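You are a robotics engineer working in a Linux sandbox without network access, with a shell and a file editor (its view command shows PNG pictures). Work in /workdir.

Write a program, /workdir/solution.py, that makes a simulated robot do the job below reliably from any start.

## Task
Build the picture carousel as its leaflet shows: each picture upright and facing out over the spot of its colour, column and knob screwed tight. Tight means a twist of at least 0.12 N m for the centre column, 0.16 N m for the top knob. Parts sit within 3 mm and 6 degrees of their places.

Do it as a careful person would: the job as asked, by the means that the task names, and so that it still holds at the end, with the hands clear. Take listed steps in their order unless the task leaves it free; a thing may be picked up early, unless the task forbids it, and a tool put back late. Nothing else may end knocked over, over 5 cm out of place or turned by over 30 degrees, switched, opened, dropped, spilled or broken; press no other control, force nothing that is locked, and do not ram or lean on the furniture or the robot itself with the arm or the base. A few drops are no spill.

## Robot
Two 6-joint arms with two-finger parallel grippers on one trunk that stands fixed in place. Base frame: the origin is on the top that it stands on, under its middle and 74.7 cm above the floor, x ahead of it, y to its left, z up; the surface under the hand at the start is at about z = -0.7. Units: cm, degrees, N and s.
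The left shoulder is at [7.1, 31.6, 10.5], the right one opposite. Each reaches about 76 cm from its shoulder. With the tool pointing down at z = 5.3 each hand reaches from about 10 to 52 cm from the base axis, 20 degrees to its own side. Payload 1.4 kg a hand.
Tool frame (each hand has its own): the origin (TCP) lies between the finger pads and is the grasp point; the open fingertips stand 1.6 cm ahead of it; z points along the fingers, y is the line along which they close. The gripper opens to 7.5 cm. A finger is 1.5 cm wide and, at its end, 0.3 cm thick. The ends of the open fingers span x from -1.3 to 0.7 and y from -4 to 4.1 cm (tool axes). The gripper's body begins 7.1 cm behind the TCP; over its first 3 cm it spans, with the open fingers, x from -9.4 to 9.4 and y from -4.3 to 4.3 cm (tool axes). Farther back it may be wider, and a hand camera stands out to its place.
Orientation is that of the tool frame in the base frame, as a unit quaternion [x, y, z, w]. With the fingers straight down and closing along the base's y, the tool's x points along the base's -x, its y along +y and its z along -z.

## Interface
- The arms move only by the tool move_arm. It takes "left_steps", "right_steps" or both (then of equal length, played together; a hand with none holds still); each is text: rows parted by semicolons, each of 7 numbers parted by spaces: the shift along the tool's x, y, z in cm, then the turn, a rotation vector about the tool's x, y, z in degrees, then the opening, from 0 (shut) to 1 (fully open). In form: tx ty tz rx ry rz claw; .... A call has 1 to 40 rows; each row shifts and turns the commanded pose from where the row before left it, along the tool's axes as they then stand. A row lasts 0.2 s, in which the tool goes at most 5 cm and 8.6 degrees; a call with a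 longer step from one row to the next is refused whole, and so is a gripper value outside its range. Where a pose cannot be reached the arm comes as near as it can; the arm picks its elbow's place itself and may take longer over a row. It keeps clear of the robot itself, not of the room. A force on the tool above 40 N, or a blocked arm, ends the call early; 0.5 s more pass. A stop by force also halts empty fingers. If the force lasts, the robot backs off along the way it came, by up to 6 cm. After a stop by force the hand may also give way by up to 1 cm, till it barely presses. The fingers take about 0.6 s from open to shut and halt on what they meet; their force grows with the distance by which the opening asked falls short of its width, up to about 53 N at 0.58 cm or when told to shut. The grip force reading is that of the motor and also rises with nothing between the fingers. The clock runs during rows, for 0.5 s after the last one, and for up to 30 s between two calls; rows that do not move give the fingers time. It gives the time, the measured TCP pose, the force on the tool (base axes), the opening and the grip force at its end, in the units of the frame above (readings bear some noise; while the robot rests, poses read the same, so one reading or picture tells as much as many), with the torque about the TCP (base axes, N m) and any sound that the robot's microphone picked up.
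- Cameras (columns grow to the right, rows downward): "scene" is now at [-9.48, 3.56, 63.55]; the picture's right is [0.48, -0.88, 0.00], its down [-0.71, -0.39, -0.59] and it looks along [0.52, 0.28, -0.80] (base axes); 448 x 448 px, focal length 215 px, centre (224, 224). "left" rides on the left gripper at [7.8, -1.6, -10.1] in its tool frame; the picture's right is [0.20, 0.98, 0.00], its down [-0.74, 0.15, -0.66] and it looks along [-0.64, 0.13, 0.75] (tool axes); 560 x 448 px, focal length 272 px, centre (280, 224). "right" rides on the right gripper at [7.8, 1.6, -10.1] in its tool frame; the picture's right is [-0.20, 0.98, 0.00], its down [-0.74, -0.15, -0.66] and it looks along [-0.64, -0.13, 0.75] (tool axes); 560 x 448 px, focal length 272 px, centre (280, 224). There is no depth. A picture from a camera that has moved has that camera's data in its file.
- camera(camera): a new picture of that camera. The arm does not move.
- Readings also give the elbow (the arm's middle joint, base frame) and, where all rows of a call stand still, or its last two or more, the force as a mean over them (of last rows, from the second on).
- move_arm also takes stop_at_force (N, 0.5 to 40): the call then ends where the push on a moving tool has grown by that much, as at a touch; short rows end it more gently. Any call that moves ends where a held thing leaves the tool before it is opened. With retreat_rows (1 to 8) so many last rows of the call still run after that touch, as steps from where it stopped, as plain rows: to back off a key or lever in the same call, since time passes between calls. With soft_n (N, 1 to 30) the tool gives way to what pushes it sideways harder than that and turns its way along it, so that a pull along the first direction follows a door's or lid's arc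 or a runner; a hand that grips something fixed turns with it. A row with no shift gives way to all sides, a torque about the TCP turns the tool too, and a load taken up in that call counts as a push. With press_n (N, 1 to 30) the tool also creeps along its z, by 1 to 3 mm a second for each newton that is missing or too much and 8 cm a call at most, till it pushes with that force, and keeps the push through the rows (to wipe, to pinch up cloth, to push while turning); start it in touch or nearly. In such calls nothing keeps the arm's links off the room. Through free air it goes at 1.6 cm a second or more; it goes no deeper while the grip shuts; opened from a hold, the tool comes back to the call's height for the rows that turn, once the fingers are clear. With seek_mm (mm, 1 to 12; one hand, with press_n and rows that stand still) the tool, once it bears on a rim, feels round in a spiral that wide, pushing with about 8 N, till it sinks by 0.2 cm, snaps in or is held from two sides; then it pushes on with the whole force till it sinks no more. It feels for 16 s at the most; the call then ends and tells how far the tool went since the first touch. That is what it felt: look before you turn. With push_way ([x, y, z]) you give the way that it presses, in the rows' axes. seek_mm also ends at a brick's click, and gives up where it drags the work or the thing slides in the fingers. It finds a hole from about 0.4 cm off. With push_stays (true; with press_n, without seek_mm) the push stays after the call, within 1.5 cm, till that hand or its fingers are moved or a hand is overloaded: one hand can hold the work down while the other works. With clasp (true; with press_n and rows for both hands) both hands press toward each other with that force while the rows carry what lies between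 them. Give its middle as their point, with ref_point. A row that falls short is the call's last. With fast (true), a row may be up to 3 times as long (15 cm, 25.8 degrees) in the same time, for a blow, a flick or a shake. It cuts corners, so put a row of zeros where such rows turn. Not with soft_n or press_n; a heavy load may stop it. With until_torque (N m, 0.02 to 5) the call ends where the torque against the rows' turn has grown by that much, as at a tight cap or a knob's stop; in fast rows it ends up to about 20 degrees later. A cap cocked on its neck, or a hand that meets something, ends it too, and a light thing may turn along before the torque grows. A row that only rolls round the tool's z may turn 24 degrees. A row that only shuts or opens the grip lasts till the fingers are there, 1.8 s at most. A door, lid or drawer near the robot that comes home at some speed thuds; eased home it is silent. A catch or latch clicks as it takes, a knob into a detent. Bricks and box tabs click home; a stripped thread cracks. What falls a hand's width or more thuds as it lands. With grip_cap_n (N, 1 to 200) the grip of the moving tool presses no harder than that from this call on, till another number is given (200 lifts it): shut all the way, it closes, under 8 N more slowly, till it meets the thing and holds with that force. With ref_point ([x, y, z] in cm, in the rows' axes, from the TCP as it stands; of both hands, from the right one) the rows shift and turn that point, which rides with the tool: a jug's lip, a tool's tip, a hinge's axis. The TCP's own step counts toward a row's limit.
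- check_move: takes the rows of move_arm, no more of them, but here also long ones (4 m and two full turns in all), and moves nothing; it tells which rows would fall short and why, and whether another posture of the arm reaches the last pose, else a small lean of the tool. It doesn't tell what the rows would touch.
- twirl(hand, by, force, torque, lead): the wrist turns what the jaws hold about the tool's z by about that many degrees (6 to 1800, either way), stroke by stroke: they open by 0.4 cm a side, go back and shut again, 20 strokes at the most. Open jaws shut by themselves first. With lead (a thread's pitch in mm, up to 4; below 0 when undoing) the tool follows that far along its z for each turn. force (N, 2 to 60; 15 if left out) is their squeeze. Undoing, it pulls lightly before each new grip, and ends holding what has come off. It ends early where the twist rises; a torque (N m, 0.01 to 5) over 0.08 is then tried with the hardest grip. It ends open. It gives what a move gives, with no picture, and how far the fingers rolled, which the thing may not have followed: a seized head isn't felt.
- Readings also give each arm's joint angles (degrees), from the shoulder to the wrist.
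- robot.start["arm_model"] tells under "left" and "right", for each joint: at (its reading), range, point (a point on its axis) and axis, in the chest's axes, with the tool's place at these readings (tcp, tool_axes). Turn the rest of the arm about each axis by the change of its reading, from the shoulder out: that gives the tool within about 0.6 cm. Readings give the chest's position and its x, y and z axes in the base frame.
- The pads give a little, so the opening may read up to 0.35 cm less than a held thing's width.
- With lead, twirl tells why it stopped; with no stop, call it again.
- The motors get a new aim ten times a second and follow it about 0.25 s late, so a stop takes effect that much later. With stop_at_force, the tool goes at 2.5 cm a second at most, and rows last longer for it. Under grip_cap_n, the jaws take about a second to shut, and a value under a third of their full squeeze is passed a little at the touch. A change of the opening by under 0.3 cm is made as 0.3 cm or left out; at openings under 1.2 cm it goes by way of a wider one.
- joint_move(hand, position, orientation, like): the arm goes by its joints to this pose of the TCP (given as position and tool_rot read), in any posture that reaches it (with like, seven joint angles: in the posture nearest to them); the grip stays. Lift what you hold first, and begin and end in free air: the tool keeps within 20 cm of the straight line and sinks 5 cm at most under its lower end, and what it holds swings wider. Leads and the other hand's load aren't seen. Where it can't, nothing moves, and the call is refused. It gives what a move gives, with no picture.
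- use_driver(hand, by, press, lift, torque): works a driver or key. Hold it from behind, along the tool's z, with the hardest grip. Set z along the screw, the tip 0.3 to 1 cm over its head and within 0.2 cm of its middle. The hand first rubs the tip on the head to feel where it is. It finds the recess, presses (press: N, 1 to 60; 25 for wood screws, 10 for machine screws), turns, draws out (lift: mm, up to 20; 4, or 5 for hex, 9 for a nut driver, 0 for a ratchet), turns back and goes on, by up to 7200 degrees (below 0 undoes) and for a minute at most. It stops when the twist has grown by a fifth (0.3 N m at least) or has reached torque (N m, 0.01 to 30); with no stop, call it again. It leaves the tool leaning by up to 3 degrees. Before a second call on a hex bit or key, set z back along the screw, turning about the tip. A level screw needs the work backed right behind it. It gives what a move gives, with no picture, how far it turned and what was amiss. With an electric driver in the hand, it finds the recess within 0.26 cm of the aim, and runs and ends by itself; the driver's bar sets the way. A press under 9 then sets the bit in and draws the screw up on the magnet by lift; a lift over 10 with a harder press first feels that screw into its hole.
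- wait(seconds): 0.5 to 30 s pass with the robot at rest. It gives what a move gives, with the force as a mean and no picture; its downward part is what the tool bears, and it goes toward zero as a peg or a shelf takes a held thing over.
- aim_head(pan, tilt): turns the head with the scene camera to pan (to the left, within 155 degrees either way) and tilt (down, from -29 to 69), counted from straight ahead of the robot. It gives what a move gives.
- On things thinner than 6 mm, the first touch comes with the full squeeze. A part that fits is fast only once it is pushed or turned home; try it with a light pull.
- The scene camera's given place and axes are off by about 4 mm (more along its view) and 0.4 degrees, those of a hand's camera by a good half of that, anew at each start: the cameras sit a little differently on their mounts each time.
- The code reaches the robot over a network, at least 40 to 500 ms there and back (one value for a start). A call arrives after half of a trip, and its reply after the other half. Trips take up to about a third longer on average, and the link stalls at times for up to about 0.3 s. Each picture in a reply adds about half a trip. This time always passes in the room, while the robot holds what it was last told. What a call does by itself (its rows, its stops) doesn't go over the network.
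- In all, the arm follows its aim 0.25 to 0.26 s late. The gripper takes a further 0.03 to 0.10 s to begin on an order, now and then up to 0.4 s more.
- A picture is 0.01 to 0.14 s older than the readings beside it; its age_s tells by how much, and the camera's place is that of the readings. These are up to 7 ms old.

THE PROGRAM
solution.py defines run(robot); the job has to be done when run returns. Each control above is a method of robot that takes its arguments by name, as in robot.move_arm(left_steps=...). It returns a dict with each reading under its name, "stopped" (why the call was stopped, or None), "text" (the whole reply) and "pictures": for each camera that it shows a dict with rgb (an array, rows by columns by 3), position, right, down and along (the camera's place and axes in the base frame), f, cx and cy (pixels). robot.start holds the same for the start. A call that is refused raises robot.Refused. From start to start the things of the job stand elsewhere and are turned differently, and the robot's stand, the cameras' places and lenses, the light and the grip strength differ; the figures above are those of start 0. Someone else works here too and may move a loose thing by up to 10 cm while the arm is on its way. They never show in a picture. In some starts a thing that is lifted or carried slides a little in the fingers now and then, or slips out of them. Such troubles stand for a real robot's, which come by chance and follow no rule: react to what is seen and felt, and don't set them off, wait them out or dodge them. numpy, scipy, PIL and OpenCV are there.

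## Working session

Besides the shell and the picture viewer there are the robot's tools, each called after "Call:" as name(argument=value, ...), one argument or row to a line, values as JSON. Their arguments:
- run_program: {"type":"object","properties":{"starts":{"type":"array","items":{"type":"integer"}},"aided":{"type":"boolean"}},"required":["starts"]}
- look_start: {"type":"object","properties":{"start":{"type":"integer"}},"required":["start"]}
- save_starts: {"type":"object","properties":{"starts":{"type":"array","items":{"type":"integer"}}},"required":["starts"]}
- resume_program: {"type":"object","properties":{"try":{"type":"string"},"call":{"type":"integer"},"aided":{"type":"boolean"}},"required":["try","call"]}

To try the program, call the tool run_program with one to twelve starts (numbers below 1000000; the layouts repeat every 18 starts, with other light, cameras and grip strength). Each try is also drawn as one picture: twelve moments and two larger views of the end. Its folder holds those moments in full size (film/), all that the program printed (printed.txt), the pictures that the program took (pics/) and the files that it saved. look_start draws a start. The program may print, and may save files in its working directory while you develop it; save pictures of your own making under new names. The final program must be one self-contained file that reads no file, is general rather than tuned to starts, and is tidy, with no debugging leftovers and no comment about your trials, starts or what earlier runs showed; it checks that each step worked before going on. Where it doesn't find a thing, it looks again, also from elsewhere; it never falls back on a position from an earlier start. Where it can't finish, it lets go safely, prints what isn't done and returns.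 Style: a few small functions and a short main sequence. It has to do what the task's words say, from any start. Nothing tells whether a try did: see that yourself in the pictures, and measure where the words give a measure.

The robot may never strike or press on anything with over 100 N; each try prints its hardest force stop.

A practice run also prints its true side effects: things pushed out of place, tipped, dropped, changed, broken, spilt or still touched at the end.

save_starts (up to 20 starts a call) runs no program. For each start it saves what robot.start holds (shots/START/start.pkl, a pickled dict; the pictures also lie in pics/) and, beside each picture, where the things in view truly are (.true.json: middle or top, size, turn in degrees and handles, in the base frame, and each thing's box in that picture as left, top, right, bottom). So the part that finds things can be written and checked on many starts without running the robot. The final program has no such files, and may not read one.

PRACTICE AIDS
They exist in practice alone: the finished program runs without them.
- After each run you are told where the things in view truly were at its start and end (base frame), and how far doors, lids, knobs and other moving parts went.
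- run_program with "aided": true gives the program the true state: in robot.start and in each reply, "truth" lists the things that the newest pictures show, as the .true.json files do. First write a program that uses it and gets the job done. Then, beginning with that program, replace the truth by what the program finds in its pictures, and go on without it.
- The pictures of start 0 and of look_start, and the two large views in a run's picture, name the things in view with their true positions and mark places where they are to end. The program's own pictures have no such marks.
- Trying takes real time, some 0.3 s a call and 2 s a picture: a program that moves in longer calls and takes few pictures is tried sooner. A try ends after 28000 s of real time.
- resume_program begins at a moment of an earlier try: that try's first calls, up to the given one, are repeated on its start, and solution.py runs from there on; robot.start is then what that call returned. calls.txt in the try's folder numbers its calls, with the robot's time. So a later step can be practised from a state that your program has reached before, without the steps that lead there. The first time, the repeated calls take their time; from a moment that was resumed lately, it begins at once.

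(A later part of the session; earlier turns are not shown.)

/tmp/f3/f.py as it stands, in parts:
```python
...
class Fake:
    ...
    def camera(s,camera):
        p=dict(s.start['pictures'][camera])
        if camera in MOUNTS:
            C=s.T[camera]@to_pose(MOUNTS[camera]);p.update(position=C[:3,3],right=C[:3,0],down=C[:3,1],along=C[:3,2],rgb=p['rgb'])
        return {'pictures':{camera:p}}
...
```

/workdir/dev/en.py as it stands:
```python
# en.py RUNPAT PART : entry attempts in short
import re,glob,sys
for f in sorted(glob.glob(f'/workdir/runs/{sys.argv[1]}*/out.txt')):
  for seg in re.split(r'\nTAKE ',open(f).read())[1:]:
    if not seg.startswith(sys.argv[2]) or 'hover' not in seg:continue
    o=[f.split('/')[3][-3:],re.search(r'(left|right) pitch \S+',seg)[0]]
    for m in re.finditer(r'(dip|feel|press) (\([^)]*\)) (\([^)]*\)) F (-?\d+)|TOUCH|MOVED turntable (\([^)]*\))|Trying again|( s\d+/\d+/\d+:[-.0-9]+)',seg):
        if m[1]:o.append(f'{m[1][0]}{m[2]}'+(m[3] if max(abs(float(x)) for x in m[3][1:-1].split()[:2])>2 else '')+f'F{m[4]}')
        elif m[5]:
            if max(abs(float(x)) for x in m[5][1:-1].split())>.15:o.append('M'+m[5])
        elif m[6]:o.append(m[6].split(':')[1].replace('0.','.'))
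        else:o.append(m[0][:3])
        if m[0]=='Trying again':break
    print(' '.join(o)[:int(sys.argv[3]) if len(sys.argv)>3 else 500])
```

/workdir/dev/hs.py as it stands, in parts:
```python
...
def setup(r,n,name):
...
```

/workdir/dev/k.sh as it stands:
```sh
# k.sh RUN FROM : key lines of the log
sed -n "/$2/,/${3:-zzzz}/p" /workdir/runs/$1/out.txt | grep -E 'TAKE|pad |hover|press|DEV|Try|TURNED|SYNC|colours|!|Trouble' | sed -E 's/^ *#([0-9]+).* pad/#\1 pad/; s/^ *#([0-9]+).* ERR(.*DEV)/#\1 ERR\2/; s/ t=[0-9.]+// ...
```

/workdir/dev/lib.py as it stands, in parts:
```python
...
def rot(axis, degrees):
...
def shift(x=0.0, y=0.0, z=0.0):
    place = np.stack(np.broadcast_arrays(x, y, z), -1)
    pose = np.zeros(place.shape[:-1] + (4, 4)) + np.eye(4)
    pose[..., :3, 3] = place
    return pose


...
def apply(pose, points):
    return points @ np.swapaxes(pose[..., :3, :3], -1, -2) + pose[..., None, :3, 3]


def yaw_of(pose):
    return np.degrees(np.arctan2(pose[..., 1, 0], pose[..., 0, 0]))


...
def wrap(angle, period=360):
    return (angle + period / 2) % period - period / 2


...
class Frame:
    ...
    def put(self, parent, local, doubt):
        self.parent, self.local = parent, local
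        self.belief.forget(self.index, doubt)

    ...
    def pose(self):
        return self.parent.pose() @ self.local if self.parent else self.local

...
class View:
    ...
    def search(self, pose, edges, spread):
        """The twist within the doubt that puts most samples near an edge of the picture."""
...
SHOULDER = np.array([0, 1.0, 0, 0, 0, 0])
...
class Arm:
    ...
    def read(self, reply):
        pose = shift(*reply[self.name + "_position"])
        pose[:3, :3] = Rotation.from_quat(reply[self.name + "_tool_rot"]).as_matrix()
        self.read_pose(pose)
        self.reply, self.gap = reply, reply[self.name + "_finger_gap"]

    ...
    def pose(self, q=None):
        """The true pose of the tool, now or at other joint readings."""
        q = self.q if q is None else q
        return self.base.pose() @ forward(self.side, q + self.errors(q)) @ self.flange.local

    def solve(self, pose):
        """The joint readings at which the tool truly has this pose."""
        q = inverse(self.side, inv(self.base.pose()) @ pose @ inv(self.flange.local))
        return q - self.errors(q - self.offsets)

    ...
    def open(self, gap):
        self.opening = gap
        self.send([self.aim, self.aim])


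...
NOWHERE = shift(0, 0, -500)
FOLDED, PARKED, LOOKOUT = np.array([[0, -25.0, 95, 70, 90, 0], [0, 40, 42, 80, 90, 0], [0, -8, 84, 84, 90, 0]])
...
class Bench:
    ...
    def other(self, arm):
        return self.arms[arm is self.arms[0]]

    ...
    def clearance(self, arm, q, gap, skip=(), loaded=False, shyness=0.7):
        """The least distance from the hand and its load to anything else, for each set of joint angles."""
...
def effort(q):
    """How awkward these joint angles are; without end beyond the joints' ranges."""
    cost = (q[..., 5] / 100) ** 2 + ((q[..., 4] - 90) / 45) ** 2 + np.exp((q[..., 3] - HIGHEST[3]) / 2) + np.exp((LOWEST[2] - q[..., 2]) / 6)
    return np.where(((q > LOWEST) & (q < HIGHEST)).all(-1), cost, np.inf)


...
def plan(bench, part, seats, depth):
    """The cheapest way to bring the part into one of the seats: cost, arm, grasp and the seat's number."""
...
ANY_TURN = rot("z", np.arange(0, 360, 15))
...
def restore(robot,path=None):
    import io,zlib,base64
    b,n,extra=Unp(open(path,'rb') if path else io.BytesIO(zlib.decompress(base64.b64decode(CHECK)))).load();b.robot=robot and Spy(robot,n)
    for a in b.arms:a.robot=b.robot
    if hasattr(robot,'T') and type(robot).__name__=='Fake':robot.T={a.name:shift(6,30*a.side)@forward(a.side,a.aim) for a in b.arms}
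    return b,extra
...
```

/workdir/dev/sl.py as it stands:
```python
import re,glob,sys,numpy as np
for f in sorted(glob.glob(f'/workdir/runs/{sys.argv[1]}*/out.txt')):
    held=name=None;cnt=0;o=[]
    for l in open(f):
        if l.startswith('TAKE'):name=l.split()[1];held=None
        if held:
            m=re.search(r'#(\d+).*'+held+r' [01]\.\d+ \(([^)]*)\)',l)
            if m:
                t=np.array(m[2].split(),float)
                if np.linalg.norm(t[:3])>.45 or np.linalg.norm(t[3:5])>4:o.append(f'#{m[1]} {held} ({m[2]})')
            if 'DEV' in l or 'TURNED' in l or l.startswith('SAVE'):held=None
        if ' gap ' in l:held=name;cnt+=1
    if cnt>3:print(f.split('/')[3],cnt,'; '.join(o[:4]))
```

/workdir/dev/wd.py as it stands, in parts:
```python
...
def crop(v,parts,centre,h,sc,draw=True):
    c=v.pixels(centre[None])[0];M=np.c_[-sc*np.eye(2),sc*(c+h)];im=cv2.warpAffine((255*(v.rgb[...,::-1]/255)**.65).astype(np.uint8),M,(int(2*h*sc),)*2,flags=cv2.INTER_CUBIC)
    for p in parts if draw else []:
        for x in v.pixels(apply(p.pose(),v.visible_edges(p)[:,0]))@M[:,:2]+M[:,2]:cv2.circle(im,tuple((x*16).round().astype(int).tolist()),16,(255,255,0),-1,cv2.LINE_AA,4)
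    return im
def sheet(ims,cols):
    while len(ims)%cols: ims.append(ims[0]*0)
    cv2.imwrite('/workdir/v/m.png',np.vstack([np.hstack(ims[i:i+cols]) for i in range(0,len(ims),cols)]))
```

```bash
cd /workdir; python3 dev/en.py 034 knob 260 | head -40; echo; python3 dev/en.py 034 column 200 | head -30
```

```text
108 left pitch 20 d(.12 -.14 .07)F6 TOU d(.10 -.08 -.03)F3 f(-.06 .07 -.09)F4 M(-.4 .3 .6) Try
110 left pitch 15 d(-.03 .03 .00)F5 TOU d(.16 -.18 -.04)F3 f(.01 .16 -.08)F5 M(-.4 .5 .8) Try
111 right pitch 15 d(.07 -.03 .01)F2 TOU d(-.08 -.02 -.11)F0 f(-.09 -.09 -.10)F-1 d(.07 .03 .01)F1 f(.10 .34 .08)F-3 d(-.05 .08 -.08)F1 f(.02 .02 -.12)F-1 d(-.08 .10 -.19)F0 f(-.06 -.01 -.18)F-2 d(-.22 -.05 -.04)F2 f(.03 .01 -.05)F-1 d(.02 -.06 -.10)F0 f(.05 .
112 left pitch 15 d(.06 -.08 .07)F6 TOU d(.05 -.09 -.03)F4 f(-.04 .15 -.03)F7 d(.05 -.07 -.00)F3 f(.02 .16 -.03)F6 d(.06 -.08 -.05)F3 f(-.03 .15 -.04)F6 d(.10 -.04 -.03)F4 f(-.03 .22 -.01)F5 d(.01 -.09 -.03)F3 f(-.02 .12 -.05)F7 d(-.00 .01 -.06)F3 f(-.02 .19 -
113 right pitch 10 d(-.01 .14 -.05)F2 TOU d(-.02 .02 -.13)F2 f(-.12 .06 -.12)F1 d(-.04 .03 -.13)F1 f(-.02 .03 -.11)F3 d(-.05 -.00 -.13)F1 f(-.02 .03 -.15)F-1 M(-.3 -.2 .8) Try
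115 right pitch 10 d(.10 .07 -.00)F4 TOU d(.09 .07 -.13)F0 f(-.04 .06 -.15)F3 d(.06 .03 -.17)F1 f(.02 .07 -.16)F0 M(.0 .0 .3) M(-.3 -.4 .6) M(.2 .3 .2) Try
118 right pitch 15 d(.07 -.01 -.04)F3 TOU d(.06 -.01 -.11)F2 f(-.10 .09 -.11)F1 d(.17 .07 -.13)F1 f(.02 .07 -.13)F7 d(.04 .03 -.14)F0 f(.04 .05 -.13)F6 d(.11 .12 -.14)F1 f(.01 .07 -.14)F5 d(.08 .07 -.16)F0 f(.01 .12 -.15)F8 d(.11 .06 -.12)F2 f(-.02 .11 -.11)F2
122 right pitch 20 d(.11 -.06 .12)F7 TOU d(.16 .02 .02)F6 f(-.05 .06 -.02)F8 d(.09 -.10 .00)F5 f(-.02 .06 -.04)F7 d(.07 .09 -.02)F4 f(-.02 .00 -.04)F8 d(.15 .13 .00)F4 f(.02 .11 -.05)F7 M(-1.1 -.3 1.0) Try

108 left pitch 5 d(.06 -.12 -.16)F5 TOU d(-.01 -.06 -.36)F1 f(-.01 -.06 -.36)F1 p(-.03 -.05 -.38)F2 .06 .1 .04 .07 .05 .06 .26
109 left pitch 10 d(.07 -.14 -.20)F3 TOU d(.00 -.08 -.49)F3 f(.00 -.08 -.49)F3 p(-.06 -.12 -.48)F5 .05 .01 .04 .03 .06 .09 .05 .05 .26
110 left pitch 10 d(.17 -.07 -.10)F4 TOU d(-.05 -.04 -.43)F1 f(-.05 -.04 -.43)F1 p(-.09 -.07 -.42)F3 .06 .02 .06 .06 .07 .06 M(.1 -.1 -.2) .06 .06 .29
111 left pitch 0 d(-.03 .01 -.16)F4 TOU d(-.00 -.04 -.33)F2 f(-.00 -.04 -.33)F2 p(-.02 .09 -.33)F3 .08 .08 .05 .07 .09 M(-.1 .0 -.2) .08 .28
112 left pitch 30 d(-.06 -.05 -.09)F6 TOU d(.08 -.04 -.00)F4 f(-.07 -.02 -.36)F4 p(-.10 .05 -.34)F2 .02 .02 .04 .04 .08 .03 .04 .04 .23
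113 left pitch 10 d(.03 .10 -.11)F3 TOU d(.00 -.06 -.38)F2 f(.00 -.06 -.38)F2 p(.01 -.09 -.38)F4 .08 .02 .02 .06 .04 .03 .05 .05 .32
115 left pitch 15 d(.04 .03 -.04)F3 TOU d(-.02 .05 -.40)F0 f(-.02 .05 -.40)F0 p(-.07 -.01 -.39)F2 .07 .06 .07 .06 .07 .05 .1 .05 .32
118 left pitch 15 d(-.04 -.10 -.17)F3 TOU d(.06 -.00 -.31)F1 f(.06 -.00 -.31)F1 p(.06 .05 -.30)F3 .08 .05 -.02 .05 .05 .01 M(.0 .0 -.2) .03 .02 .26
119 left pitch 30 d(.11 -.08 .01)F4 TOU d(-.06 -.21 -.04)F5 f(.07 .09 -.39)F1 p(.04 .08 -.37)F4 .08 .05 .08 .07 .07 .06 .08 .04 .28
120 left pitch 10 d(.01 -.17 -.04)F8 TOU d(-.07 -.02 -.40)F4 f(-.07 -.02 -.40)F4 p(-.06 -.01 -.43)F5 .06 .05 .06 .01 -.02 .01 .01 .05 .29
122 left pitch 30 M(.0 .0 -.3) d(-.05 -.11 -.07)F0 TOU d(.01 -.09 -.04)F1 f(-.18 .01 -.40)F6 p(-.18 -.12 -.41)F5 .08 .09 .08 .1 .03 .09 .04 .1 .13 .09 .08 .02 .11 .08 .06 .05 .29
```

```bash
cd /workdir; W=420 sh dev/k.sh 034_start112 'TAKE knob' 'Trying' | head -24; echo ------; W=420 sh dev/k.sh 034_start108 'TAKE knob' 'Trying' | head -20; echo -----; W=420 sh dev/k.sh 032_start5 'TAKE knob' | head -20
```

```text
 knob call=778 left pitch 15 #220 pad 1.19 (.05 -.03) gap 2.51 dip (.06 -.08 .07) (1 1 0) F 6 (.69 .09 .07) (.69 .09 .07) TOUCH dip (.05 -.09 -.03) (0 0 -0) F 4 (.05 -.09 -.03) (.05 -.09 -.03) (.02 -.03 -.01) (-.14 .06 -.02) (.03 -.02 -.01) (-.13 -.05 -.05) (.00 .11 -.05) (-.14 -.07 -.08) (-.04 .15 -.03) feel (-.04 .15 -.03) (-0 -0 -0) F 7 dip (.05 -.07 -.00) (1 0 0) F 3 (.05 -.07 -.00) (.05 -.07 -.00) (.01 .07 .00) 
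------

 knob call=844 left pitch 20 #237 pad 1.21 (.13 -.07) gap 2.59 dip (.12 -.14 .07) (1 0 1) F 6 (-.21 -.70 .07) (-.21 -.70 .07) TOUCH dip (.10 -.08 -.03) (0 1 3) F 3 (.10 -.08 -.03) (.10 -.08 -.03) (.01 .05 -.07) (-.11 .00 -.06) (-.06 .12 -.10) (-.07 -.02 -.06) (-.03 .07 -.08) (.03 -.15 -.05) (-.06 .07 -.09) feel (-.06 .07 -.09) (-0 -0 -0) F 4 T -2 tilt 1 #244 turntable 0.28 NO Trying again, since the turntable is not 
-----

 knob call=822 right pitch 15 #220 pad 1.18 (.00 -.00) gap 2.5 dip (.03 -.06 .13) (-0 0 -1) F 4 (.03 -.71 .13) TOUCH dip (-.04 .07 -.08) (-0 1 -0) F 2 (-.04 .07 -.08) (-.03 -.07 -.04) (-.22 .05 -.04) (-.08 -.00 -.07) (-.28 -.03 -.07) (-.02 -.02 -.08) (-.13 -.06 -.07) (-.00 .06 -.10) feel (-.00 .06 -.10) (0 -0 0) F 2 dip (.03 .05 -.16) (0 -0 -1) F 0 (.03 .05 -.16) (.03 .03 -.15) (-.17 -.02 -.08) (.04 .05 -.14) (-.19 -
```

```bash
cd /workdir; awk '/TAKE knob/{f=1} f' runs/034_start112/out.txt | cut -c1-330 | head -16;  echo ----; awk '/TAKE knob/{f=1} f' runs/032_start5/out.txt | cut -c1-400 | tail -12; echo; awk '/TAKE knob/{f=1} f' runs/034_start111/out.txt | cut -c1-300 | tail -9; cat runs/034_start111/printed.txt | tail -5; ls runs/034_start111 | grep -v '^[ov][0-9]'
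```

```text
TAKE knob t=1303.8 call=778 left pitch 15 [27, 27, 94, 42, 87, 6]
  #218 tray 0.73 , knob 0.79  m3.1 m2.1 m0.4
  #219 tray 0.70 , knob 0.74  m0.4
  #220 tray 0.64 , knob 0.60  pad 1.19 (.05 -.03) gap 2.51
  #221 knob 0.64 
  #222 turntable 0.81 , knob 0.72 
  #223 turntable 0.80 , knob 0.74  m3.5 m0.9 m0.1
  #224 turntable 0.81 , knob 0.70  m0.4
   hover (-.14 .15 .77) (-1 -2 1) F -1 dip (.06 -.08 .07) (1 1 0) F 6 (.69 .09 .07) (.69 .09 .07) TOUCH
  #225 turntable 0.81 , knob 0.71  m7.2 m1.2 m0.5
  #226 turntable 0.83 , knob 0.72  m0.2
   hover (-.23 .17 .90) (-1 -2 -0) F -1 dip (.05 -.09 -.03) (0 0 -0) F 4 (.05 -.09 -.03) (.05 -.09 -.03) (.02 -.03 -.01) (-.14 .06 -.02) (.03 -.02 -.01) (-.13 -.05 -.05) (.00 .11 -.05) (-.14 -.07 -.08) (-.04 .15 -.03) feel (-.04 .15 -.03) (-0 -0 -0) F 7
  #227 turntable 0.76 , knob 0.75  m4.3 m0.5
  #228 turntable 0.81 , knob 0.78  m0.8
   hover (-.22 .26 1.01) (-1 -3 0) F 2 dip (.05 -.07 -.00) (1 0 0) F 3 (.05 -.07 -.00) (.05 -.07 -.00) (.01 .07 .00) (-.16 .09 -.02) (-.04 .00 -.04) (-.18 -.03 -.04) (.01 .08 -.03) (-.15 -.06 -.06) (.02 .16 -.03) feel (.02 .16 -.03) (-0 -0 -0) F 6
  #229 turntable 0.68 , knob 0.78  m4.0 m2.3 m0.6
----
  #231 turntable 0.69 (.0 .0 .0 -.0 .1 1.8), knob 0.75  m1.1 m0.6 m1.3 m1.5 m1.7
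  #232 turntable 0.67 , knob 0.73  m1.6 m0.9 m1.1 m0.6
  #233 turntable 0.70 , knob 0.72  m1.4
   hover (-.30 -.13 .99) (-0 -2 2) F 2 dip (-.07 .01 -.18) (-0 -0 3) F 0 (-.07 .01 -.18) (-.01 -.10 -.18) (-.15 .01 -.13) (.03 .03 -.15) (-.21 -.06 -.11) (.00 -.01 -.15) (-.14 -.13 -.11) (-.01 .08 -.14) feel (-.01 .08 -.14) (-0 -1 0) F 3
  #234 turntable 0.69 , knob 0.71  m1.5 m1.3 m1.0 m0.9 m0.6
  #235 turntable 0.69 , knob 0.70  m0.4
   hover (-.19 -.03 .90) (0 -2 -2) F -1 dip (.04 .04 -.21) (0 -0 -2) F 1 (.04 .04 -.21) (.04 .04 -.21) feel (.04 .04 -.21) (0 -0 -2) F 1
   press (.03 .05 -.16) (-0 -0 -2) F 4 (.03 .05 .24)
   press (-.00 .11 -.16) (-0 -0 -2) F 6 (-.00 .11 .24)
   press (-.00 .08 -.19) (-0 -0 -2) F 5 (-.00 .08 .21) s11/3/6:0.07 s19/32/24:0.07 s19/32/24:0.08 s19/32/23:0.07 s19/32/25:0.09 s19/32/25:0.05 s19/32/24:0.12 s19/32/24:0.07 s19/32/25:0.08 s19/32/24:0.06 s19/32/26:0.11 s19/32/23:0.06 MOVED turntable (-.1 -.1 .0) -4 tilt 1 s19/32/26:0.22 MOVED turntable (.1 .1 .0) -84 tilt 0 s19/35/25:0.34
  #236 turntable 0.37 (-.2 -.0 -.0 -.0 .1 30.9)
SAVE c988 call 988 t 1690.0

 SYNC True (-.0 -.7 2.4 -1.5 -.1 -.1)
  #232 picture rack 0.73 (-.1 -.1 .2 -.0 -.1 -.2), turntable 0.60 (-.0 -.0 -.1 .1 .1 -3.9), post rack 0.77 (-.4 -.1 .4 -.0 -.0 -.3), tray 0.83 (-.4 .1 .6 -.0 -.1 .2)
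TAKE knob t=4098.4 call=3266 left pitch 15 [58, -10, 103, 72, 90, 0]
  #233 turntable 0.64 , knob 0.52 (.2 -.7 .1 .0 -.0 .5) m8.6 m0.5
  #234 turntable 0.68 , knob 0.41 (.0 .1 .0 -.0 -.0 2.5) m0.9
  #235 turntable 0.67 , knob 0.33 NO  pad 1.22 (.08 -.02) gap 2.55 s11/3/2:0.07 s19/32/25:0.07 s19/32/25:0.04 s19/32/24:0.06 MOVED turntable (.1 -.1 .0) -4 tilt 1 s19/32/24:0.11 s19/32/24:0.06 s19/32/24:0.1 s19/32/25:0.03 s19/32/23:0.08 s19/32/24:0.02 s19/32/24:0.03 s19/32/23:0.05 s19/32/23:0.17 MOV
  #236 turntable 0.49 (.0 -.1 .1 -.3 .6 -22.5) ERR (.01 -.00 -.28) z 13.35 tilt 0 0
SAVE c3345 call 3345 t 4243.4
The carousel is built.
c118.pkl
c147.pkl
c212.pkl
c240.pkl
c267.pkl
c296.pkl
c323.pkl
c3345.pkl
c352.pkl
c384.pkl
c425.pkl
c471.pkl
c527.pkl
c580.pkl
c627.pkl
c673.pkl
c69.pkl
c703.pkl
c746.pkl
c93.pkl
cal.pkl
calls.txt
film
film.png
out.txt
pics
printed.txt
solution.py
```

```bash
cd /workdir; awk '/TAKE knob/{f=1} f' runs/034_start111/out.txt | cut -c1-200 | head -3; cd dev; python3 - <<'E'
from lib import *
b,_=restore(None,'/workdir/runs/034_start111/c746.pkl')
seats=b.turntable.pose()@shift(0,0,13.6)@ANY_TURN
for a in b.arms: print(a.name,a.q.round())
c,arm,g,n=plan(b,b.knob,seats,0.4);print(c,arm.name,n)
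o=b.other(arm);o.q=o.aim=np.r_[-125,PARKED[1:]]
q=arm.solve(seats[n]@shift(0,0,-.45)@rot('z',np.arange(90,-91,-15))@g)
b.knob.put(None,NOWHERE,np.zeros(6))
print(np.c_[q,effort(q),b.clearance(arm,q-SHOULDER,4.3),b.clearance(arm,q-SHOULDER,4.3,b.parts[1:]+[o])])
print(b.turntable.pose()[:3,3],b.head.pose()[:3,3])
arms=b.arms
for a in arms:
    b2,_=restore(None,'/workdir/runs/034_start111/c746.pkl')
    a2=[x for x in b2.arms if x.name==a.name][0];o=b2.other(a2);o.base.local=shift(500,500)
    print(a.name,(plan(b2,b2.knob,seats,.4) or [None])[0])
E
```

```text
TAKE knob t=1191.4 call=746 right pitch 15 [22, 20, 104, 37, 89, 2]
  #211 tray 0.77 (.0 -.1 .3 .1 -.7 -.1), knob 0.83  m2.2 m0.7
  #212 tray 0.68 , knob 0.76  m1.4 m0.3
left [-125.   40.   42.   80.   91.    0.]
right [73. 23. 61. 74. 90.  9.]
0.21440267236271993 right 3
[[ 72.13  33.5   48.1   92.72  73.51 -80.74    inf   1.03   9.73]
 [ 72.17  31.28  51.78  87.36  74.45 -65.19    inf   0.99  10.61]
 [ 72.26  29.4   54.89  82.65  76.37 -49.79   0.66   1.01  10.84]
 [ 72.39  27.95  57.3   78.88  79.11 -34.62   0.23   1.03  10.76]
 [ 72.56  26.96  58.94  76.25  82.47 -19.69   0.08   0.99  10.67]
 [ 72.73  26.46  59.77  74.89  86.22  -4.94   0.02   1.07  10.59]
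 [ 72.92  26.45  59.78  74.86  90.1    9.74   0.02   1.     8.89]
 [ 73.1   26.93  58.97  76.16  93.87  24.46   0.08   1.06   6.49]
 [ 73.26  27.9   57.36  78.72  97.25  39.33   0.23   1.1    4.98]
 [ 73.39  29.34  54.97  82.43 100.03  54.43   0.63   1.09   4.78]
 [ 73.48  31.19  51.9   87.08 102.    69.74    inf   0.99   5.97]
 [ 73.52  33.39  48.25  92.38 103.02  85.19    inf   1.07   8.17]
 [ 73.52  35.84  44.18  98.01 103.01 100.67    inf   0.98  10.26]]
[19.41  8.92  2.26] [-10.07   2.74  63.64]
left 0.8204489208079053
right 0.21440267236271993
```

```bash
cd /workdir; awk '/TAKE knob/{f=1} f' runs/034_start111/out.txt | cut -c1-260 | sed -n '5,12p;24,34p'
```

```text
  #214 tray 0.68 , knob 0.68  pad 1.13 (-.07 -.11) gap 2.52
  #215 knob 0.62 
  #216 turntable 0.82 , knob 0.65 
  #217 turntable 0.81 , knob 0.69  m5.4 m1.1 m0.9 m0.6
  #218 turntable 0.82 , knob 0.64  m0.5
   hover (-.02 -.14 .67) (1 -1 0) F -1 dip (.07 -.03 .01) (0 -0 0) F 2 (.53 -.49 .01) (.53 -.49 .01) TOUCH
  #219 turntable 0.81 , knob 0.70  m6.2 m0.5
  #220 turntable 0.81 , knob 0.70  m0.4
   hover (-.18 -.12 1.18) (1 -2 0) F 0 dip (-.22 -.05 -.04) (-0 0 0) F 2 (-.22 -.05 -.04) (-.22 -.05 -.04) (-.14 -.03 -.04) (-.29 -.13 .08) (-.08 .02 -.04) (-.25 -.08 -.03) (.08 -.01 -.03) (-.25 -.12 -.03) (.03 .01 -.05) feel (.03 .01 -.05) (0 0 -0) F -1
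  #228 turntable 0.75 , knob 0.66  m0.6 m1.4 m0.2
  #229 turntable 0.75 , knob 0.79  m1.2
   hover (-.01 -.15 1.04) (1 -2 -1) F 2 dip (.02 -.06 -.10) (-0 0 -1) F 0 (.02 -.06 -.10) (.02 -.06 -.10) (.06 -.03 -.09) (-.11 -.10 -.07) (.10 -.14 -.11) (-.19 -.15 .02) (.12 -.02 -.07) (-.20 -.18 -.06) (.05 .01 -.06) feel (.05 .01 -.06) (-0 -0 -0) F -2
  #230 turntable 0.77 , knob 0.62  m0.7
   hover (-.05 -.03 -.02) (0 -1 -0) F -2 dip (-.01 .03 -.20) (0 -1 -0) F 0 (-.01 .03 -.20) (-.01 .03 -.20) (-.01 .03 -.20) feel (-.01 .03 -.20) (0 -1 -0) F 0
   press (-.08 .05 -.17) (0 -1 -0) F 4 (-.08 .05 .23)
   press (-.06 .04 -.19) (0 -1 -0) F 5 (-.06 .04 .21)
   press (-.06 .06 -.22) (0 -1 -0) F 5 (-.06 .06 .18) s1/3/5:-0.05 s1/32/31:-0.06 s1/32/30:0.01 s1/32/27:0.01 s1/32/32:0.0 s1/32/30:0.01 s1/32/30:-0.02 s1/32/29:0.05 s1/32/27:-0.01 s1/32/28:0.06 s1/32/26:-0.02 s1/32/28:-0.02 s1/32/26:0.01 s1/32/26:0.0 s1/32/25
  #231 turntable 0.26 NO Trying again, since the knob does not get tight.
 SYNC True (-.0 -.7 2.4 -1.5 -.1 -.1)
```

```bash
cd /workdir; awk '/TAKE post/{n++} n==2' runs/034_start120/out.txt | cut -c1-520 | head -14; python3 dev/en.py 034 post 230 | awk '{print}' | grep -v 'd([^)]*)F-\?[0-9]* f([^)]*)F-\?[0-9]* p([^)]*)F-\?[0-9]*$' | head -40
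```

```text
TAKE post t=417.2 call=253 left pitch 5 [-30, 30, 74, 72, 92, 4]
  #69 post rack 0.73 , post 0.75  m4.2 m0.5
  #70 post rack 0.71 , post 0.67  m0.4
  #71 post rack 0.71 , post 0.67  pad 8.72 (-.05 -.01) gap 1.85
  #72 post 0.70 (-.0 .0 -.6 .5 .2 .5)
  #73 turntable 0.68 , post 0.73  ERR (-.10 .05 .43) z 4.55 tilt 8 0
  #74 turntable 0.69 , post 0.74  ERR (-.20 .18 .35) z 4.55 tilt 8 0 m1.0 m1.8 m1.2 m0.6
  #75 turntable 0.62 , post 0.72  ERR (-.08 .07 .31) z 2.15 tilt 1 0 m0.7
   hover (-.24 .13 .71) (1 1 0) F -1 MOVED turntable (.3 -.3 .6) 0 tilt 9 dip (-.26 .31 -.16) (-0 0 -0) F 5 (-.26 .31 -.16) (-.26 .31 -.16) (-.05 .31 -.03) (-.27 .11 -.07) MOVED turntable (-.2 -.3 -.1) 2 tilt 8 (-.10 .18 -.07) (-.32 -.07 -.09) (-.10 .28 -.10) (-.09 -.25 -.09) MOVED turntable (1.5 -.4 -.1) -10 tilt 9 (-.21 1.74 -.39) feel (-.21 1.74 -.39) (3 0 -0) F 0 MOVED turntable (.4 .0 .0) -1 tilt 9
  #76 turntable 0.14 NO Trying again, since the turntable is not where it was.

  #77 picture rack 0.69 , turntable 0.21 NO , roof 0.72 (-.2 -.3 .2 .0 -.0 .1), post rack 0.69 , tray 0.73 (-.5 -.3 .8 -.1 -.1 -.2)
  #78 turntable 0.19 NO 
  #79 turntable 0.13 NO 
108 left pitch 10 d(-.08 -.15 -1.04)F0 f(-.08 -.15 -1.04)F0 M(.1 -.2 .2) p(-.01 -.17 -1.20)F7 M(-.1 .1 -.2)
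108 left pitch 5 d(-.17 -.15 -.91)F1 f(-.17 -.15 -.91)F1 M(.1 .2 .2) p(-.06 -.02 -1.09)F7 M(-.1 -.1 -.2)
109 left pitch 15 d(.17 .11 -.90)F0 f(.17 .11 -.90)F0 M(.1 -.1 .2) p(.13 .18 -1.23)F5
110 left pitch 10 M(-.1 -.3 .3) M(-.1 -.1 .3) d(.44 .19 -.26)(-3 -1 -0)F5 M(.2 .2 -.4) M(-.1 -.1 .3) M(-.2 -.1 .2) M(.3 .4 -.7) f(-.14 -.30 -.51)F3 p(-.00 -.36 -.91)F3
110 left pitch 10 d(-.05 -.05 -.88)(-3 2 -0)F4 f(-.05 -.05 -.88)(-3 2 -0)F4 p(-.07 -.12 -.93)F6
111 left pitch 5 M(.2 .0 .2) M(-.1 .0 -.2) d(-.07 -.03 -1.06)F0 f(-.07 -.03 -1.06)F0 M(.1 .0 .2) p(-.06 .08 -1.21)F6 M(-.1 .0 -.2)
111 left pitch 5 d(-.03 -.09 -1.08)F1 f(-.03 -.09 -1.08)F1 M(-.1 -.1 .2) p(.08 -.12 -1.28)F6 M(.0 .1 -.2)
111 left pitch 10 d(-.07 -.18 -.79)F2 f(-.07 -.18 -.79)F2 M(.0 .2 .2) p(-.30 -.67 -1.03)(-3 1 0)F4 M(.0 -.2 -.2)
112 left pitch 10 d(.05 -.02 -1.13)F1 f(.05 -.02 -1.13)F1 M(.1 .0 .2) p(.08 -.01 -1.25)F6 M(-.1 .0 -.2)
112 left pitch 20 d(-.06 -.19 -.70)(-3 3 -0)F3 f(-.06 -.19 -.70)(-3 3 -0)F3 p(-.05 -.16 -.76)(-2 3 -0)F6 p(-.11 -.21 -.89)(-2 3 -0)F8
115 left pitch 10 d(.04 -.13 -.95)F0 f(.04 -.13 -.95)F0 M(-.1 -.1 .2) p(.14 -.02 -1.15)F8 M(.0 .1 -.2)
118 left pitch 15 d(-.01 -.23 -.97)F0 f(-.01 -.23 -.97)F0 M(-.2 .0 .2) p(-.02 -.28 -1.13)F6 M(.1 .0 -.2)
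119 left pitch 10 d(.00 .19 -1.09)F0 f(.00 .19 -1.09)F0 M(.1 .0 .2) p(.01 .19 -1.19)F8 M(.0 -.1 -.2)
119 left pitch 10 d(.04 -.14 -1.08)F1 f(.04 -.14 -1.08)F1 M(.1 .1 .2) p(.06 -.13 -1.14)F8 M(-.2 -.1 -.2)
120 left pitch 10 M(.0 .1 .2) d(-.00 -.10 -1.14)(-3 -0 0)F0 f(-.00 -.10 -1.14)(-3 -0 0)F0 p(-.04 -.09 -1.17)(-3 0 -0)F9
120 left pitch 5 M(.3 -.3 .6) d(-.26 .31 -.16)F5 M(-.2 -.3 -.1) M(1.5 -.4 -.1) f(-.21 1.74 -.39)(3 0 -0)F0 M(.4 .0 .0) Try
122 right pitch 25 M(.0 -.1 .3) d(.14 -.26 -.58)(-3 -2 -1)F6 f(.14 -.26 -.58)(-3 -2 -1)F6 p(.14 -.23 -.62)(-3 -2 -0)F6 p(.19 -.26 -.80)(-3 -2 -1)F7 M(.0 .2 -.2)
122 right pitch 20 d(-.10 -.15 -.98)(-3 0 0)F0 f(-.10 -.15 -.98)(-3 0 0)F0 p(-.04 -.12 -1.06)(-3 0 -0)F7
```

```bash
cd /workdir/dev; python3 - <<'E'
from lib import *
import glob,re
for s in (108,109,110,111,112,113,115,118,119,120,122):
    d=f'/workdir/runs/034_start{s}'
    cs=sorted(int(re.search(r'c(\d+)\.pkl',f).group(1)) for f in glob.glob(d+'/c[0-9]*.pkl'))
    b,_=restore(None,f'{d}/c{cs[2]}.pkl');fy=yaw_of(b.foot.pose())
    b,_=restore(None,f'{d}/c{cs[4]}.pkl')
    dist=lambda p:norm((p-b.arms[0].base.pose())[:2,3])
    ks=sorted(range(6),key=lambda k:-dist(b.turntable.pose()@rot('z',60*k)@shift(6.6)))
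    txt=open(d+'/out.txt').read().split('TAKE post')[1:]
    out=[]
    i=0
    for t in txt:
        t=t.split('TAKE')[0]
        mv=[(float(m.group(1)),int(m.group(2))) for m in re.finditer(r'MOVED turntable \(\S+ \S+ (\S+)\) \S+ tilt (\d+)',t)]
        z=re.findall(r'ERR \([^)]*\) z (\S+)',t)
        out.append(f"{abs(wrap(yaw_of(b.turntable.pose())+60*ks[min(i,5)]-fy,120)):.0f}:t{max([m[1] for m in mv],default=0)} z{z[-1] if z else '-'}")
        i+='SAVE' in t
    print(s,' | '.join(out))
E
```

```text
108 6:t0 z0.75 | 54:t5 z0.75 | 54:t4 z0.75 | 6:t0 z0.75 | 6:t0 z0.75 | 54:t0 z0.75
109 55:t4 z0.75 | 5:t0 z0.75 | 5:t0 z0.75 | 55:t0 z0.75 | 55:t0 z0.75 | 5:t0 z0.75
110 3:t0 z0.75 | 57:t4 z0.75 | 57:t5 z0.75 | 3:t9 z0.75 | 3:t0 z0.75 | 57:t0 z0.75
111 0:t0 z0.85 | 60:t4 z0.85 | 60:t4 z0.85 | 0:t0 z0.85 | 0:t0 z0.85 | 60:t4 z0.85
112 55:t5 z0.75 | 5:t0 z0.75 | 5:t0 z0.75 | 55:t0 z0.75 | 55:t0 z0.75 | 5:t0 z0.75
113 56:t0 z0.75 | 4:t0 z0.75 | 4:t0 z0.75 | 56:t0 z0.75 | 56:t0 z0.75 | 4:t0 z0.75
115 26:t5 z0.75 | 34:t4 z0.75 | 34:t0 z0.75 | 26:t0 z0.75 | 26:t0 z0.75 | 34:t0 z0.75
118 50:t0 z0.75 | 10:t0 z0.75 | 10:t0 z0.75 | 50:t4 z0.75 | 50:t0 z0.75 | 10:t0 z0.75
119 38:t5 z0.75 | 22:t5 z0.75 | 22:t0 z0.75 | 38:t0 z0.75 | 38:t0 z0.75 | 22:t0 z0.75
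120 46:t4 z0.75 | 14:t9 z2.15
122 57:t5 z0.75 | 3:t0 z0.75 | 3:t0 z0.75 | 57:t5 z0.75 | 57:t0 z0.75 | 3:t0 z0.75
```

```bash
cd /workdir; python3 dev/sl.py 034 | cut -c1-220 | head -50; cat dev/hs.py dev/hs3.py | head -80
```

```text
034_start108 26 #91 post (.0 -.1 -1.2 -1.7 -.2 .6); #144 picture (-.2 .0 -.6 .1 .9 .0)
034_start109 22 #143 picture (.4 .1 .3 .7 -3.9 .7); #200 picture (-.6 -.1 -.2 -.6 4.2 -.0); #217 picture (-.7 -.0 -.1 -.2 6.0 .2); #270 picture (-.6 -.0 .1 -.3 3.6 .9)
034_start110 26 
034_start111 26 #105 post (.0 -.0 -1.3 .4 -.1 1.1); #186 picture (-.4 -.0 -.3 -.0 3.7 -.6); #195 roof (-.1 -.2 -.7 -1.7 1.3 -.2)
034_start112 26 
034_start113 26 #46 turntable (.6 -.2 -.0 -3.1 -12.4 -4.9); #84 post (-.0 -.5 -.1 -1.9 .2 .2)
034_start115 27 #177 picture (-.3 .1 -.7 .3 1.9 .2)
034_start118 27 #147 picture (-.7 .0 .1 -.0 2.9 1.6); #192 picture (.5 -.0 -.2 -.5 -4.2 -.3); #231 knob (.4 -.0 -.3 .1 -1.2 -.1)
034_start119 13 #47 glide (.0 -.0 -.2 2.8 12.0 .0); #141 picture (1.8 .4 .5 2.7 -10.5 -.8)
034_start120 7 #72 post (-.0 .0 -.6 .5 .2 .5)
034_start122 26 #163 picture (-.5 .1 -.1 .5 3.3 -.3)
from wd import *
import glob,sys
def heldviews(pat,names):
    for f in sorted(glob.glob(f'/workdir/runs/{pat}/out.txt')):
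        held=None;first=0
        for l in open(f):
            if l.startswith('TAKE'):name=l.split()[1];held=None
            if 'DEV' in l or 'TURNED' in l or l.startswith('SAVE'):held=None
            if held in names and 'ERR' in l and (m:=re.search(r'#(\d+).*ERR \(([^)]*)\)',l)):
                first+=1
                yield f.split('/')[3],int(m[1]),held,np.array(m[2].split(),float),first
            if ' gap ' in l:held=name;first=0
def setup(r,n,name):
    v,P=world(r,n);C=v.camera.pose();best=None
    for m in MOUNTS.values():
        T=C@inv(to_pose(m))
        for p in P:
            if p.name==name:
                G=T@shift(*pad_of(p));d=norm((inv(p.pose())@G)[:2,3])
                if best is None or d<best[0]:best=d,G,p
    _,G,p=best
    g=Frame(p.belief,None,G,[0.05,0.03,0.06,0.3,0.5,1]);p.put(g,inv(G)@p.pose(),np.zeros(6))
    return v,p,g,P
if __name__=='__main__':
  for r,n,name,err,k in heldviews(sys.argv[1],sys.argv[2:]):
    if k>1:continue
    try:v,p,g,P=setup(r,n,name)
    except FileNotFoundError:continue
    s0,m0=v.match(p);g.loosen([0.3,0,0.5,0.5,6,1]);s1,m1=v.match(p);T=p.pose();p.belief.update(*m1)
    print(r[-6:],n,name,fm(err),f'{s0:.2f} {s1-s0:+.2f}',fm(m0[0][:3]),fm(to_twist(inv(T)@p.pose())[:3]))
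from hs import *
def overhang(view,part):
    side=np.sign((inv(part.pose())@view.camera.pose())[0,3])
    heights=np.arange(5,-3.5,-0.05)
    strip=sample(view.rgb.astype(np.float32),view.pixels(apply(part.pose(),np.outer(heights,UP)+[2.8*side,0,0]))[None])[0]
    tone=np.log(strip+10)-np.log(np.median(strip[:45],0)+10)
    unlike=norm(tone-0.6*tone.mean(1,keepdims=True),axis=1)
    return heights[np.cumsum(np.minimum(unlike,0.3)-0.15).argmin()],strip,unlike
if __name__=='__main__':
  R=[];S=[]
  for r,n,name,err,k in heldviews('03[34]*',['picture']):
    if k>3:continue
    try:v,p,g,P=setup(r,n,name)
    except FileNotFoundError:continue
    e,st,u=overhang(v,p);d=unit(p.pose()[:3,3]-v.camera.pose()[:3,3]);R.append((e,norm(err),r[-3:],n,fm(err)));S.append(st)
  E=np.array([x[:2] for x in R]);ok=E[:,1]<.2
  print(len(E),ok.sum(),np.percentile(E[ok,0],[0,1,5,25,50,75,95,99,100]))
  I=[i for i,x in enumerate(R) if abs(x[0])>.35 or x[1]>.35]
  for i in I:print(round(R[i][0],2),*R[i][2:],end='; ')
  im=np.vstack([np.repeat(S[i][None],4,0) for i in I])[...,::-1].astype(np.uint8).copy()
  for j,i in enumerate(I):im[4*j,int(round((5-R[i][0])/.05))]=(255,255,0);im[4*j+3,100]=255
  cv2.imwrite('/workdir/v/m.png',cv2.resize(im,None,fx=4,fy=4,interpolation=0))
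```

```bash
cd /workdir; python3 - <<'E'
import re
for s,ns in {108:[144],109:[143,200,217,270],111:[186],115:[177],118:[147,192],119:[141],122:[163]}.items():
    L=open(f'runs/034_start{s}/out.txt').read().split('\n')
    for n in ns:
        i=[k for k,l in enumerate(L) if l.startswith(f'  #{n} ')][0]
        print(s,end=' ')
        for l in L[i-1:i+4]:
            m=re.search(r'#(\d+).*?picture (\d\.\d+)( \([^)]*\))?',l);e=re.search(r'ERR (\([^)]*\)) z \S+ tilt (\d+)',l)
            if m:print('|',m[1],m[2],m[3] or '','GRIP' if ' gap ' in l else '',e and 'E'+e[1]+' t'+e[2] or '',end='')
        print()
E
```

```text
108 | 143 0.80   E(.02 -.08 .06) t1| 144 0.71  (-.2 .0 -.6 .1 .9 .0)  E(-.16 -.05 .06) t1| 145 0.73   E(-.10 .03 .10) t3
109 | 142 0.73   E(-.17 .02 .11) t0| 143 0.73  (.4 .1 .3 .7 -3.9 .7)  E(-.10 .02 .37) t4| 144 0.79  (-.3 -.1 -.2 -.7 2.6 -.6)  E(-.17 .03 .17) t1| 145 0.71   E(-.18 .02 .17) t2
109 | 199 0.73   E(.00 -.08 .17) t3| 200 0.75  (-.6 -.1 -.2 -.6 4.2 -.0)  E(-.24 .11 -.02) t1| 201 0.71   E(-.24 .08 -.02) t3
109 | 216 0.60   E(-.21 .12 .37) t5| 217 0.54  (-.7 -.0 -.1 -.2 6.0 .2)  E(-.36 .25 .27) t1| 218 0.56   E(-.36 .25 .26) t5| 219 0.56   E(-.45 .27 .28) t4
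109 | 269 0.54  (-.2 -.0 -.0 -.1 1.6 -.1)  E(-.36 .02 .61) t2| 270 0.61  (-.6 -.0 .1 -.3 3.6 .9)  E(-.70 .17 .69) t1| 271 0.64  (.3 .0 -.1 .1 -1.8 -.5)  E(-.62 .19 .50) t4| 272 0.55   E(-.63 .17 .60) t4| 273 0.57   E(-.67 .11 .54) t1
111 | 185 0.73   | 186 0.73  (-.4 -.0 -.3 -.0 3.7 -.6)  E(-.09 .17 -.06) t5| 187 0.71   E(-.08 .15 -.08) t5| 188 0.71   E(-.06 .15 -.09) t6
115 | 176 0.69   E(.09 .21 -.32) t5| 177 0.80  (-.3 .1 -.7 .3 1.9 .2)  E(.17 .42 -.97) t5| 178 0.71   E(.26 .39 -1.10) t3
118 | 146 0.75  (.1 -.3 .1 -1.8 -.6 -.2)  | 147 0.73  (-.7 .0 .1 -.0 2.9 1.6)  E(-.11 .34 .05) t5| 148 0.72   E(-.12 .42 .07) t5| 149 0.61  (-.3 .1 -.1 .7 2.0 .1)  E(-.13 .56 .02) t4| 150 0.69  (.3 .1 -.0 .3 -1.8 -.0)  E(-.08 .35 -.09) t6
118 | 191 0.83  (-.3 .0 .0 .3 1.5 -.0)  | 192 0.79  (.5 -.0 -.2 -.5 -4.2 -.3)  E(-.10 -.14 -.05) t4| 193 0.78   E(-.09 -.12 -.11) t4| 194 0.75   E(-.10 -.15 -.17) t5
119 | 140 0.65  GRIP | 141 0.75  (1.8 .4 .5 2.7 -10.5 -.8)  | 142 0.75   E(.92 .42 .59) t4| 143 0.75   E(.93 .42 .59) t4| 144 0.75   E(.92 .46 .48) t8
122 | 162 0.89  GRIP | 163 0.79  (-.5 .1 -.1 .5 3.3 -.3)  | 164 0.79   E(-.19 -.16 .01) t13| 165 0.82   E(-.13 -.15 .03) t13| 166 0.85   E(.13 -.05 -.04) t5
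```

```bash
cd /workdir; ls runs/034_start113/film runs/034_start119/film; python3 -c "
from PIL import Image
import glob
for f in sorted(glob.glob('runs/034_start113/film/*'))[-3:]:print(f,Image.open(f).size)"; cat dev/wd.py
```

```text
runs/034_start113/film:
00_0s.png
01_45s.png
02_98s.png
03_173s.png
04_278s.png
05_440s.png
06_641s.png
07_794s.png
08_981s.png
09_1276s.png
10_1515s.png
11_1705s.png

runs/034_start119/film:
00_0s.png
01_43s.png
02_86s.png
03_136s.png
04_206s.png
05_287s.png
06_446s.png
07_586s.png
08_722s.png
09_890s.png
10_988s.png
11_1048s.png
runs/034_start113/film/09_1276s.png (640, 400)
runs/034_start113/film/10_1515s.png (640, 400)
runs/034_start113/film/11_1705s.png (640, 400)
from lib import *
import re
SH={'post rack':POST_RACK,'picture rack':PICTURE_RACK,'fingers':OPEN_FINGERS}
def world(r,n):
    d=pickle.load(open(f'/workdir/runs/{r}/v{n}.pkl','rb'));B=Belief();cam=Frame(B,None,d['C'],np.zeros(6))
    P=[Part(B,nm,SH.get(nm) or globals()[nm.upper()],None,T,np.zeros(6)) for nm,T,_,_ in d['parts'] if nm!='fingers']
    cov=lambda pts,c:hidden(pts,d['C'][:3,3],np.concatenate([p.solids() for p in P]+[d['hand']]))
    return View(dict(rgb=cv2.imdecode(d['png'],1),f=d['f'],cx=d['c'][0]+.5,cy=d['c'][1]+.5),cam,cov),P
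def hovers(r,name='picture'):
    L=open(f'/workdir/runs/{r}/out.txt').read().split('\n')
    return [(int(re.search(r'#(\d+)',a)[1]),b) for a,b in zip(L,L[1:]) if 'hover' in b and name in a and '#' in a]
def crop(v,parts,centre,h,sc,draw=True):
    c=v.pixels(centre[None])[0];M=np.c_[-sc*np.eye(2),sc*(c+h)];im=cv2.warpAffine((255*(v.rgb[...,::-1]/255)**.65).astype(np.uint8),M,(int(2*h*sc),)*2,flags=cv2.INTER_CUBIC)
    for p in parts if draw else []:
        for x in v.pixels(apply(p.pose(),v.visible_edges(p)[:,0]))@M[:,:2]+M[:,2]:cv2.circle(im,tuple((x*16).round().astype(int).tolist()),16,(255,255,0),-1,cv2.LINE_AA,4)
    return im
def sheet(ims,cols):
    while len(ims)%cols: ims.append(ims[0]*0)
    cv2.imwrite('/workdir/v/m.png',np.vstack([np.hstack(ims[i:i+cols]) for i in range(0,len(ims),cols)]))
```

```bash
cd /workdir/dev; python3 - <<'E'
from hs import *
ims=[]
for r,n in [('034_start108',143),('034_start115',176),('034_start115',177),('034_start119',142),('034_start109',142),('034_start122',164)]:
    v,p,g,P=setup(r,n,'picture')
    side=np.sign((inv(p.pose())@v.camera.pose())[0,3]);print((inv(p.pose())@v.camera.pose())[:3,3])
    ims.append(crop(v,[p],apply(p.pose(),np.array([[2.8*side,0,2]]))[0],70,3))
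sheet(ims,3)
E
```

```text
[-10.07  -1.28  16.85]
[11.32 -1.53 15.55]
[11.1  -1.51 16.59]
[-9.75 -1.59 17.36]
[-11.49  -1.57  14.89]
[-11.67   1.56  14.51]
```

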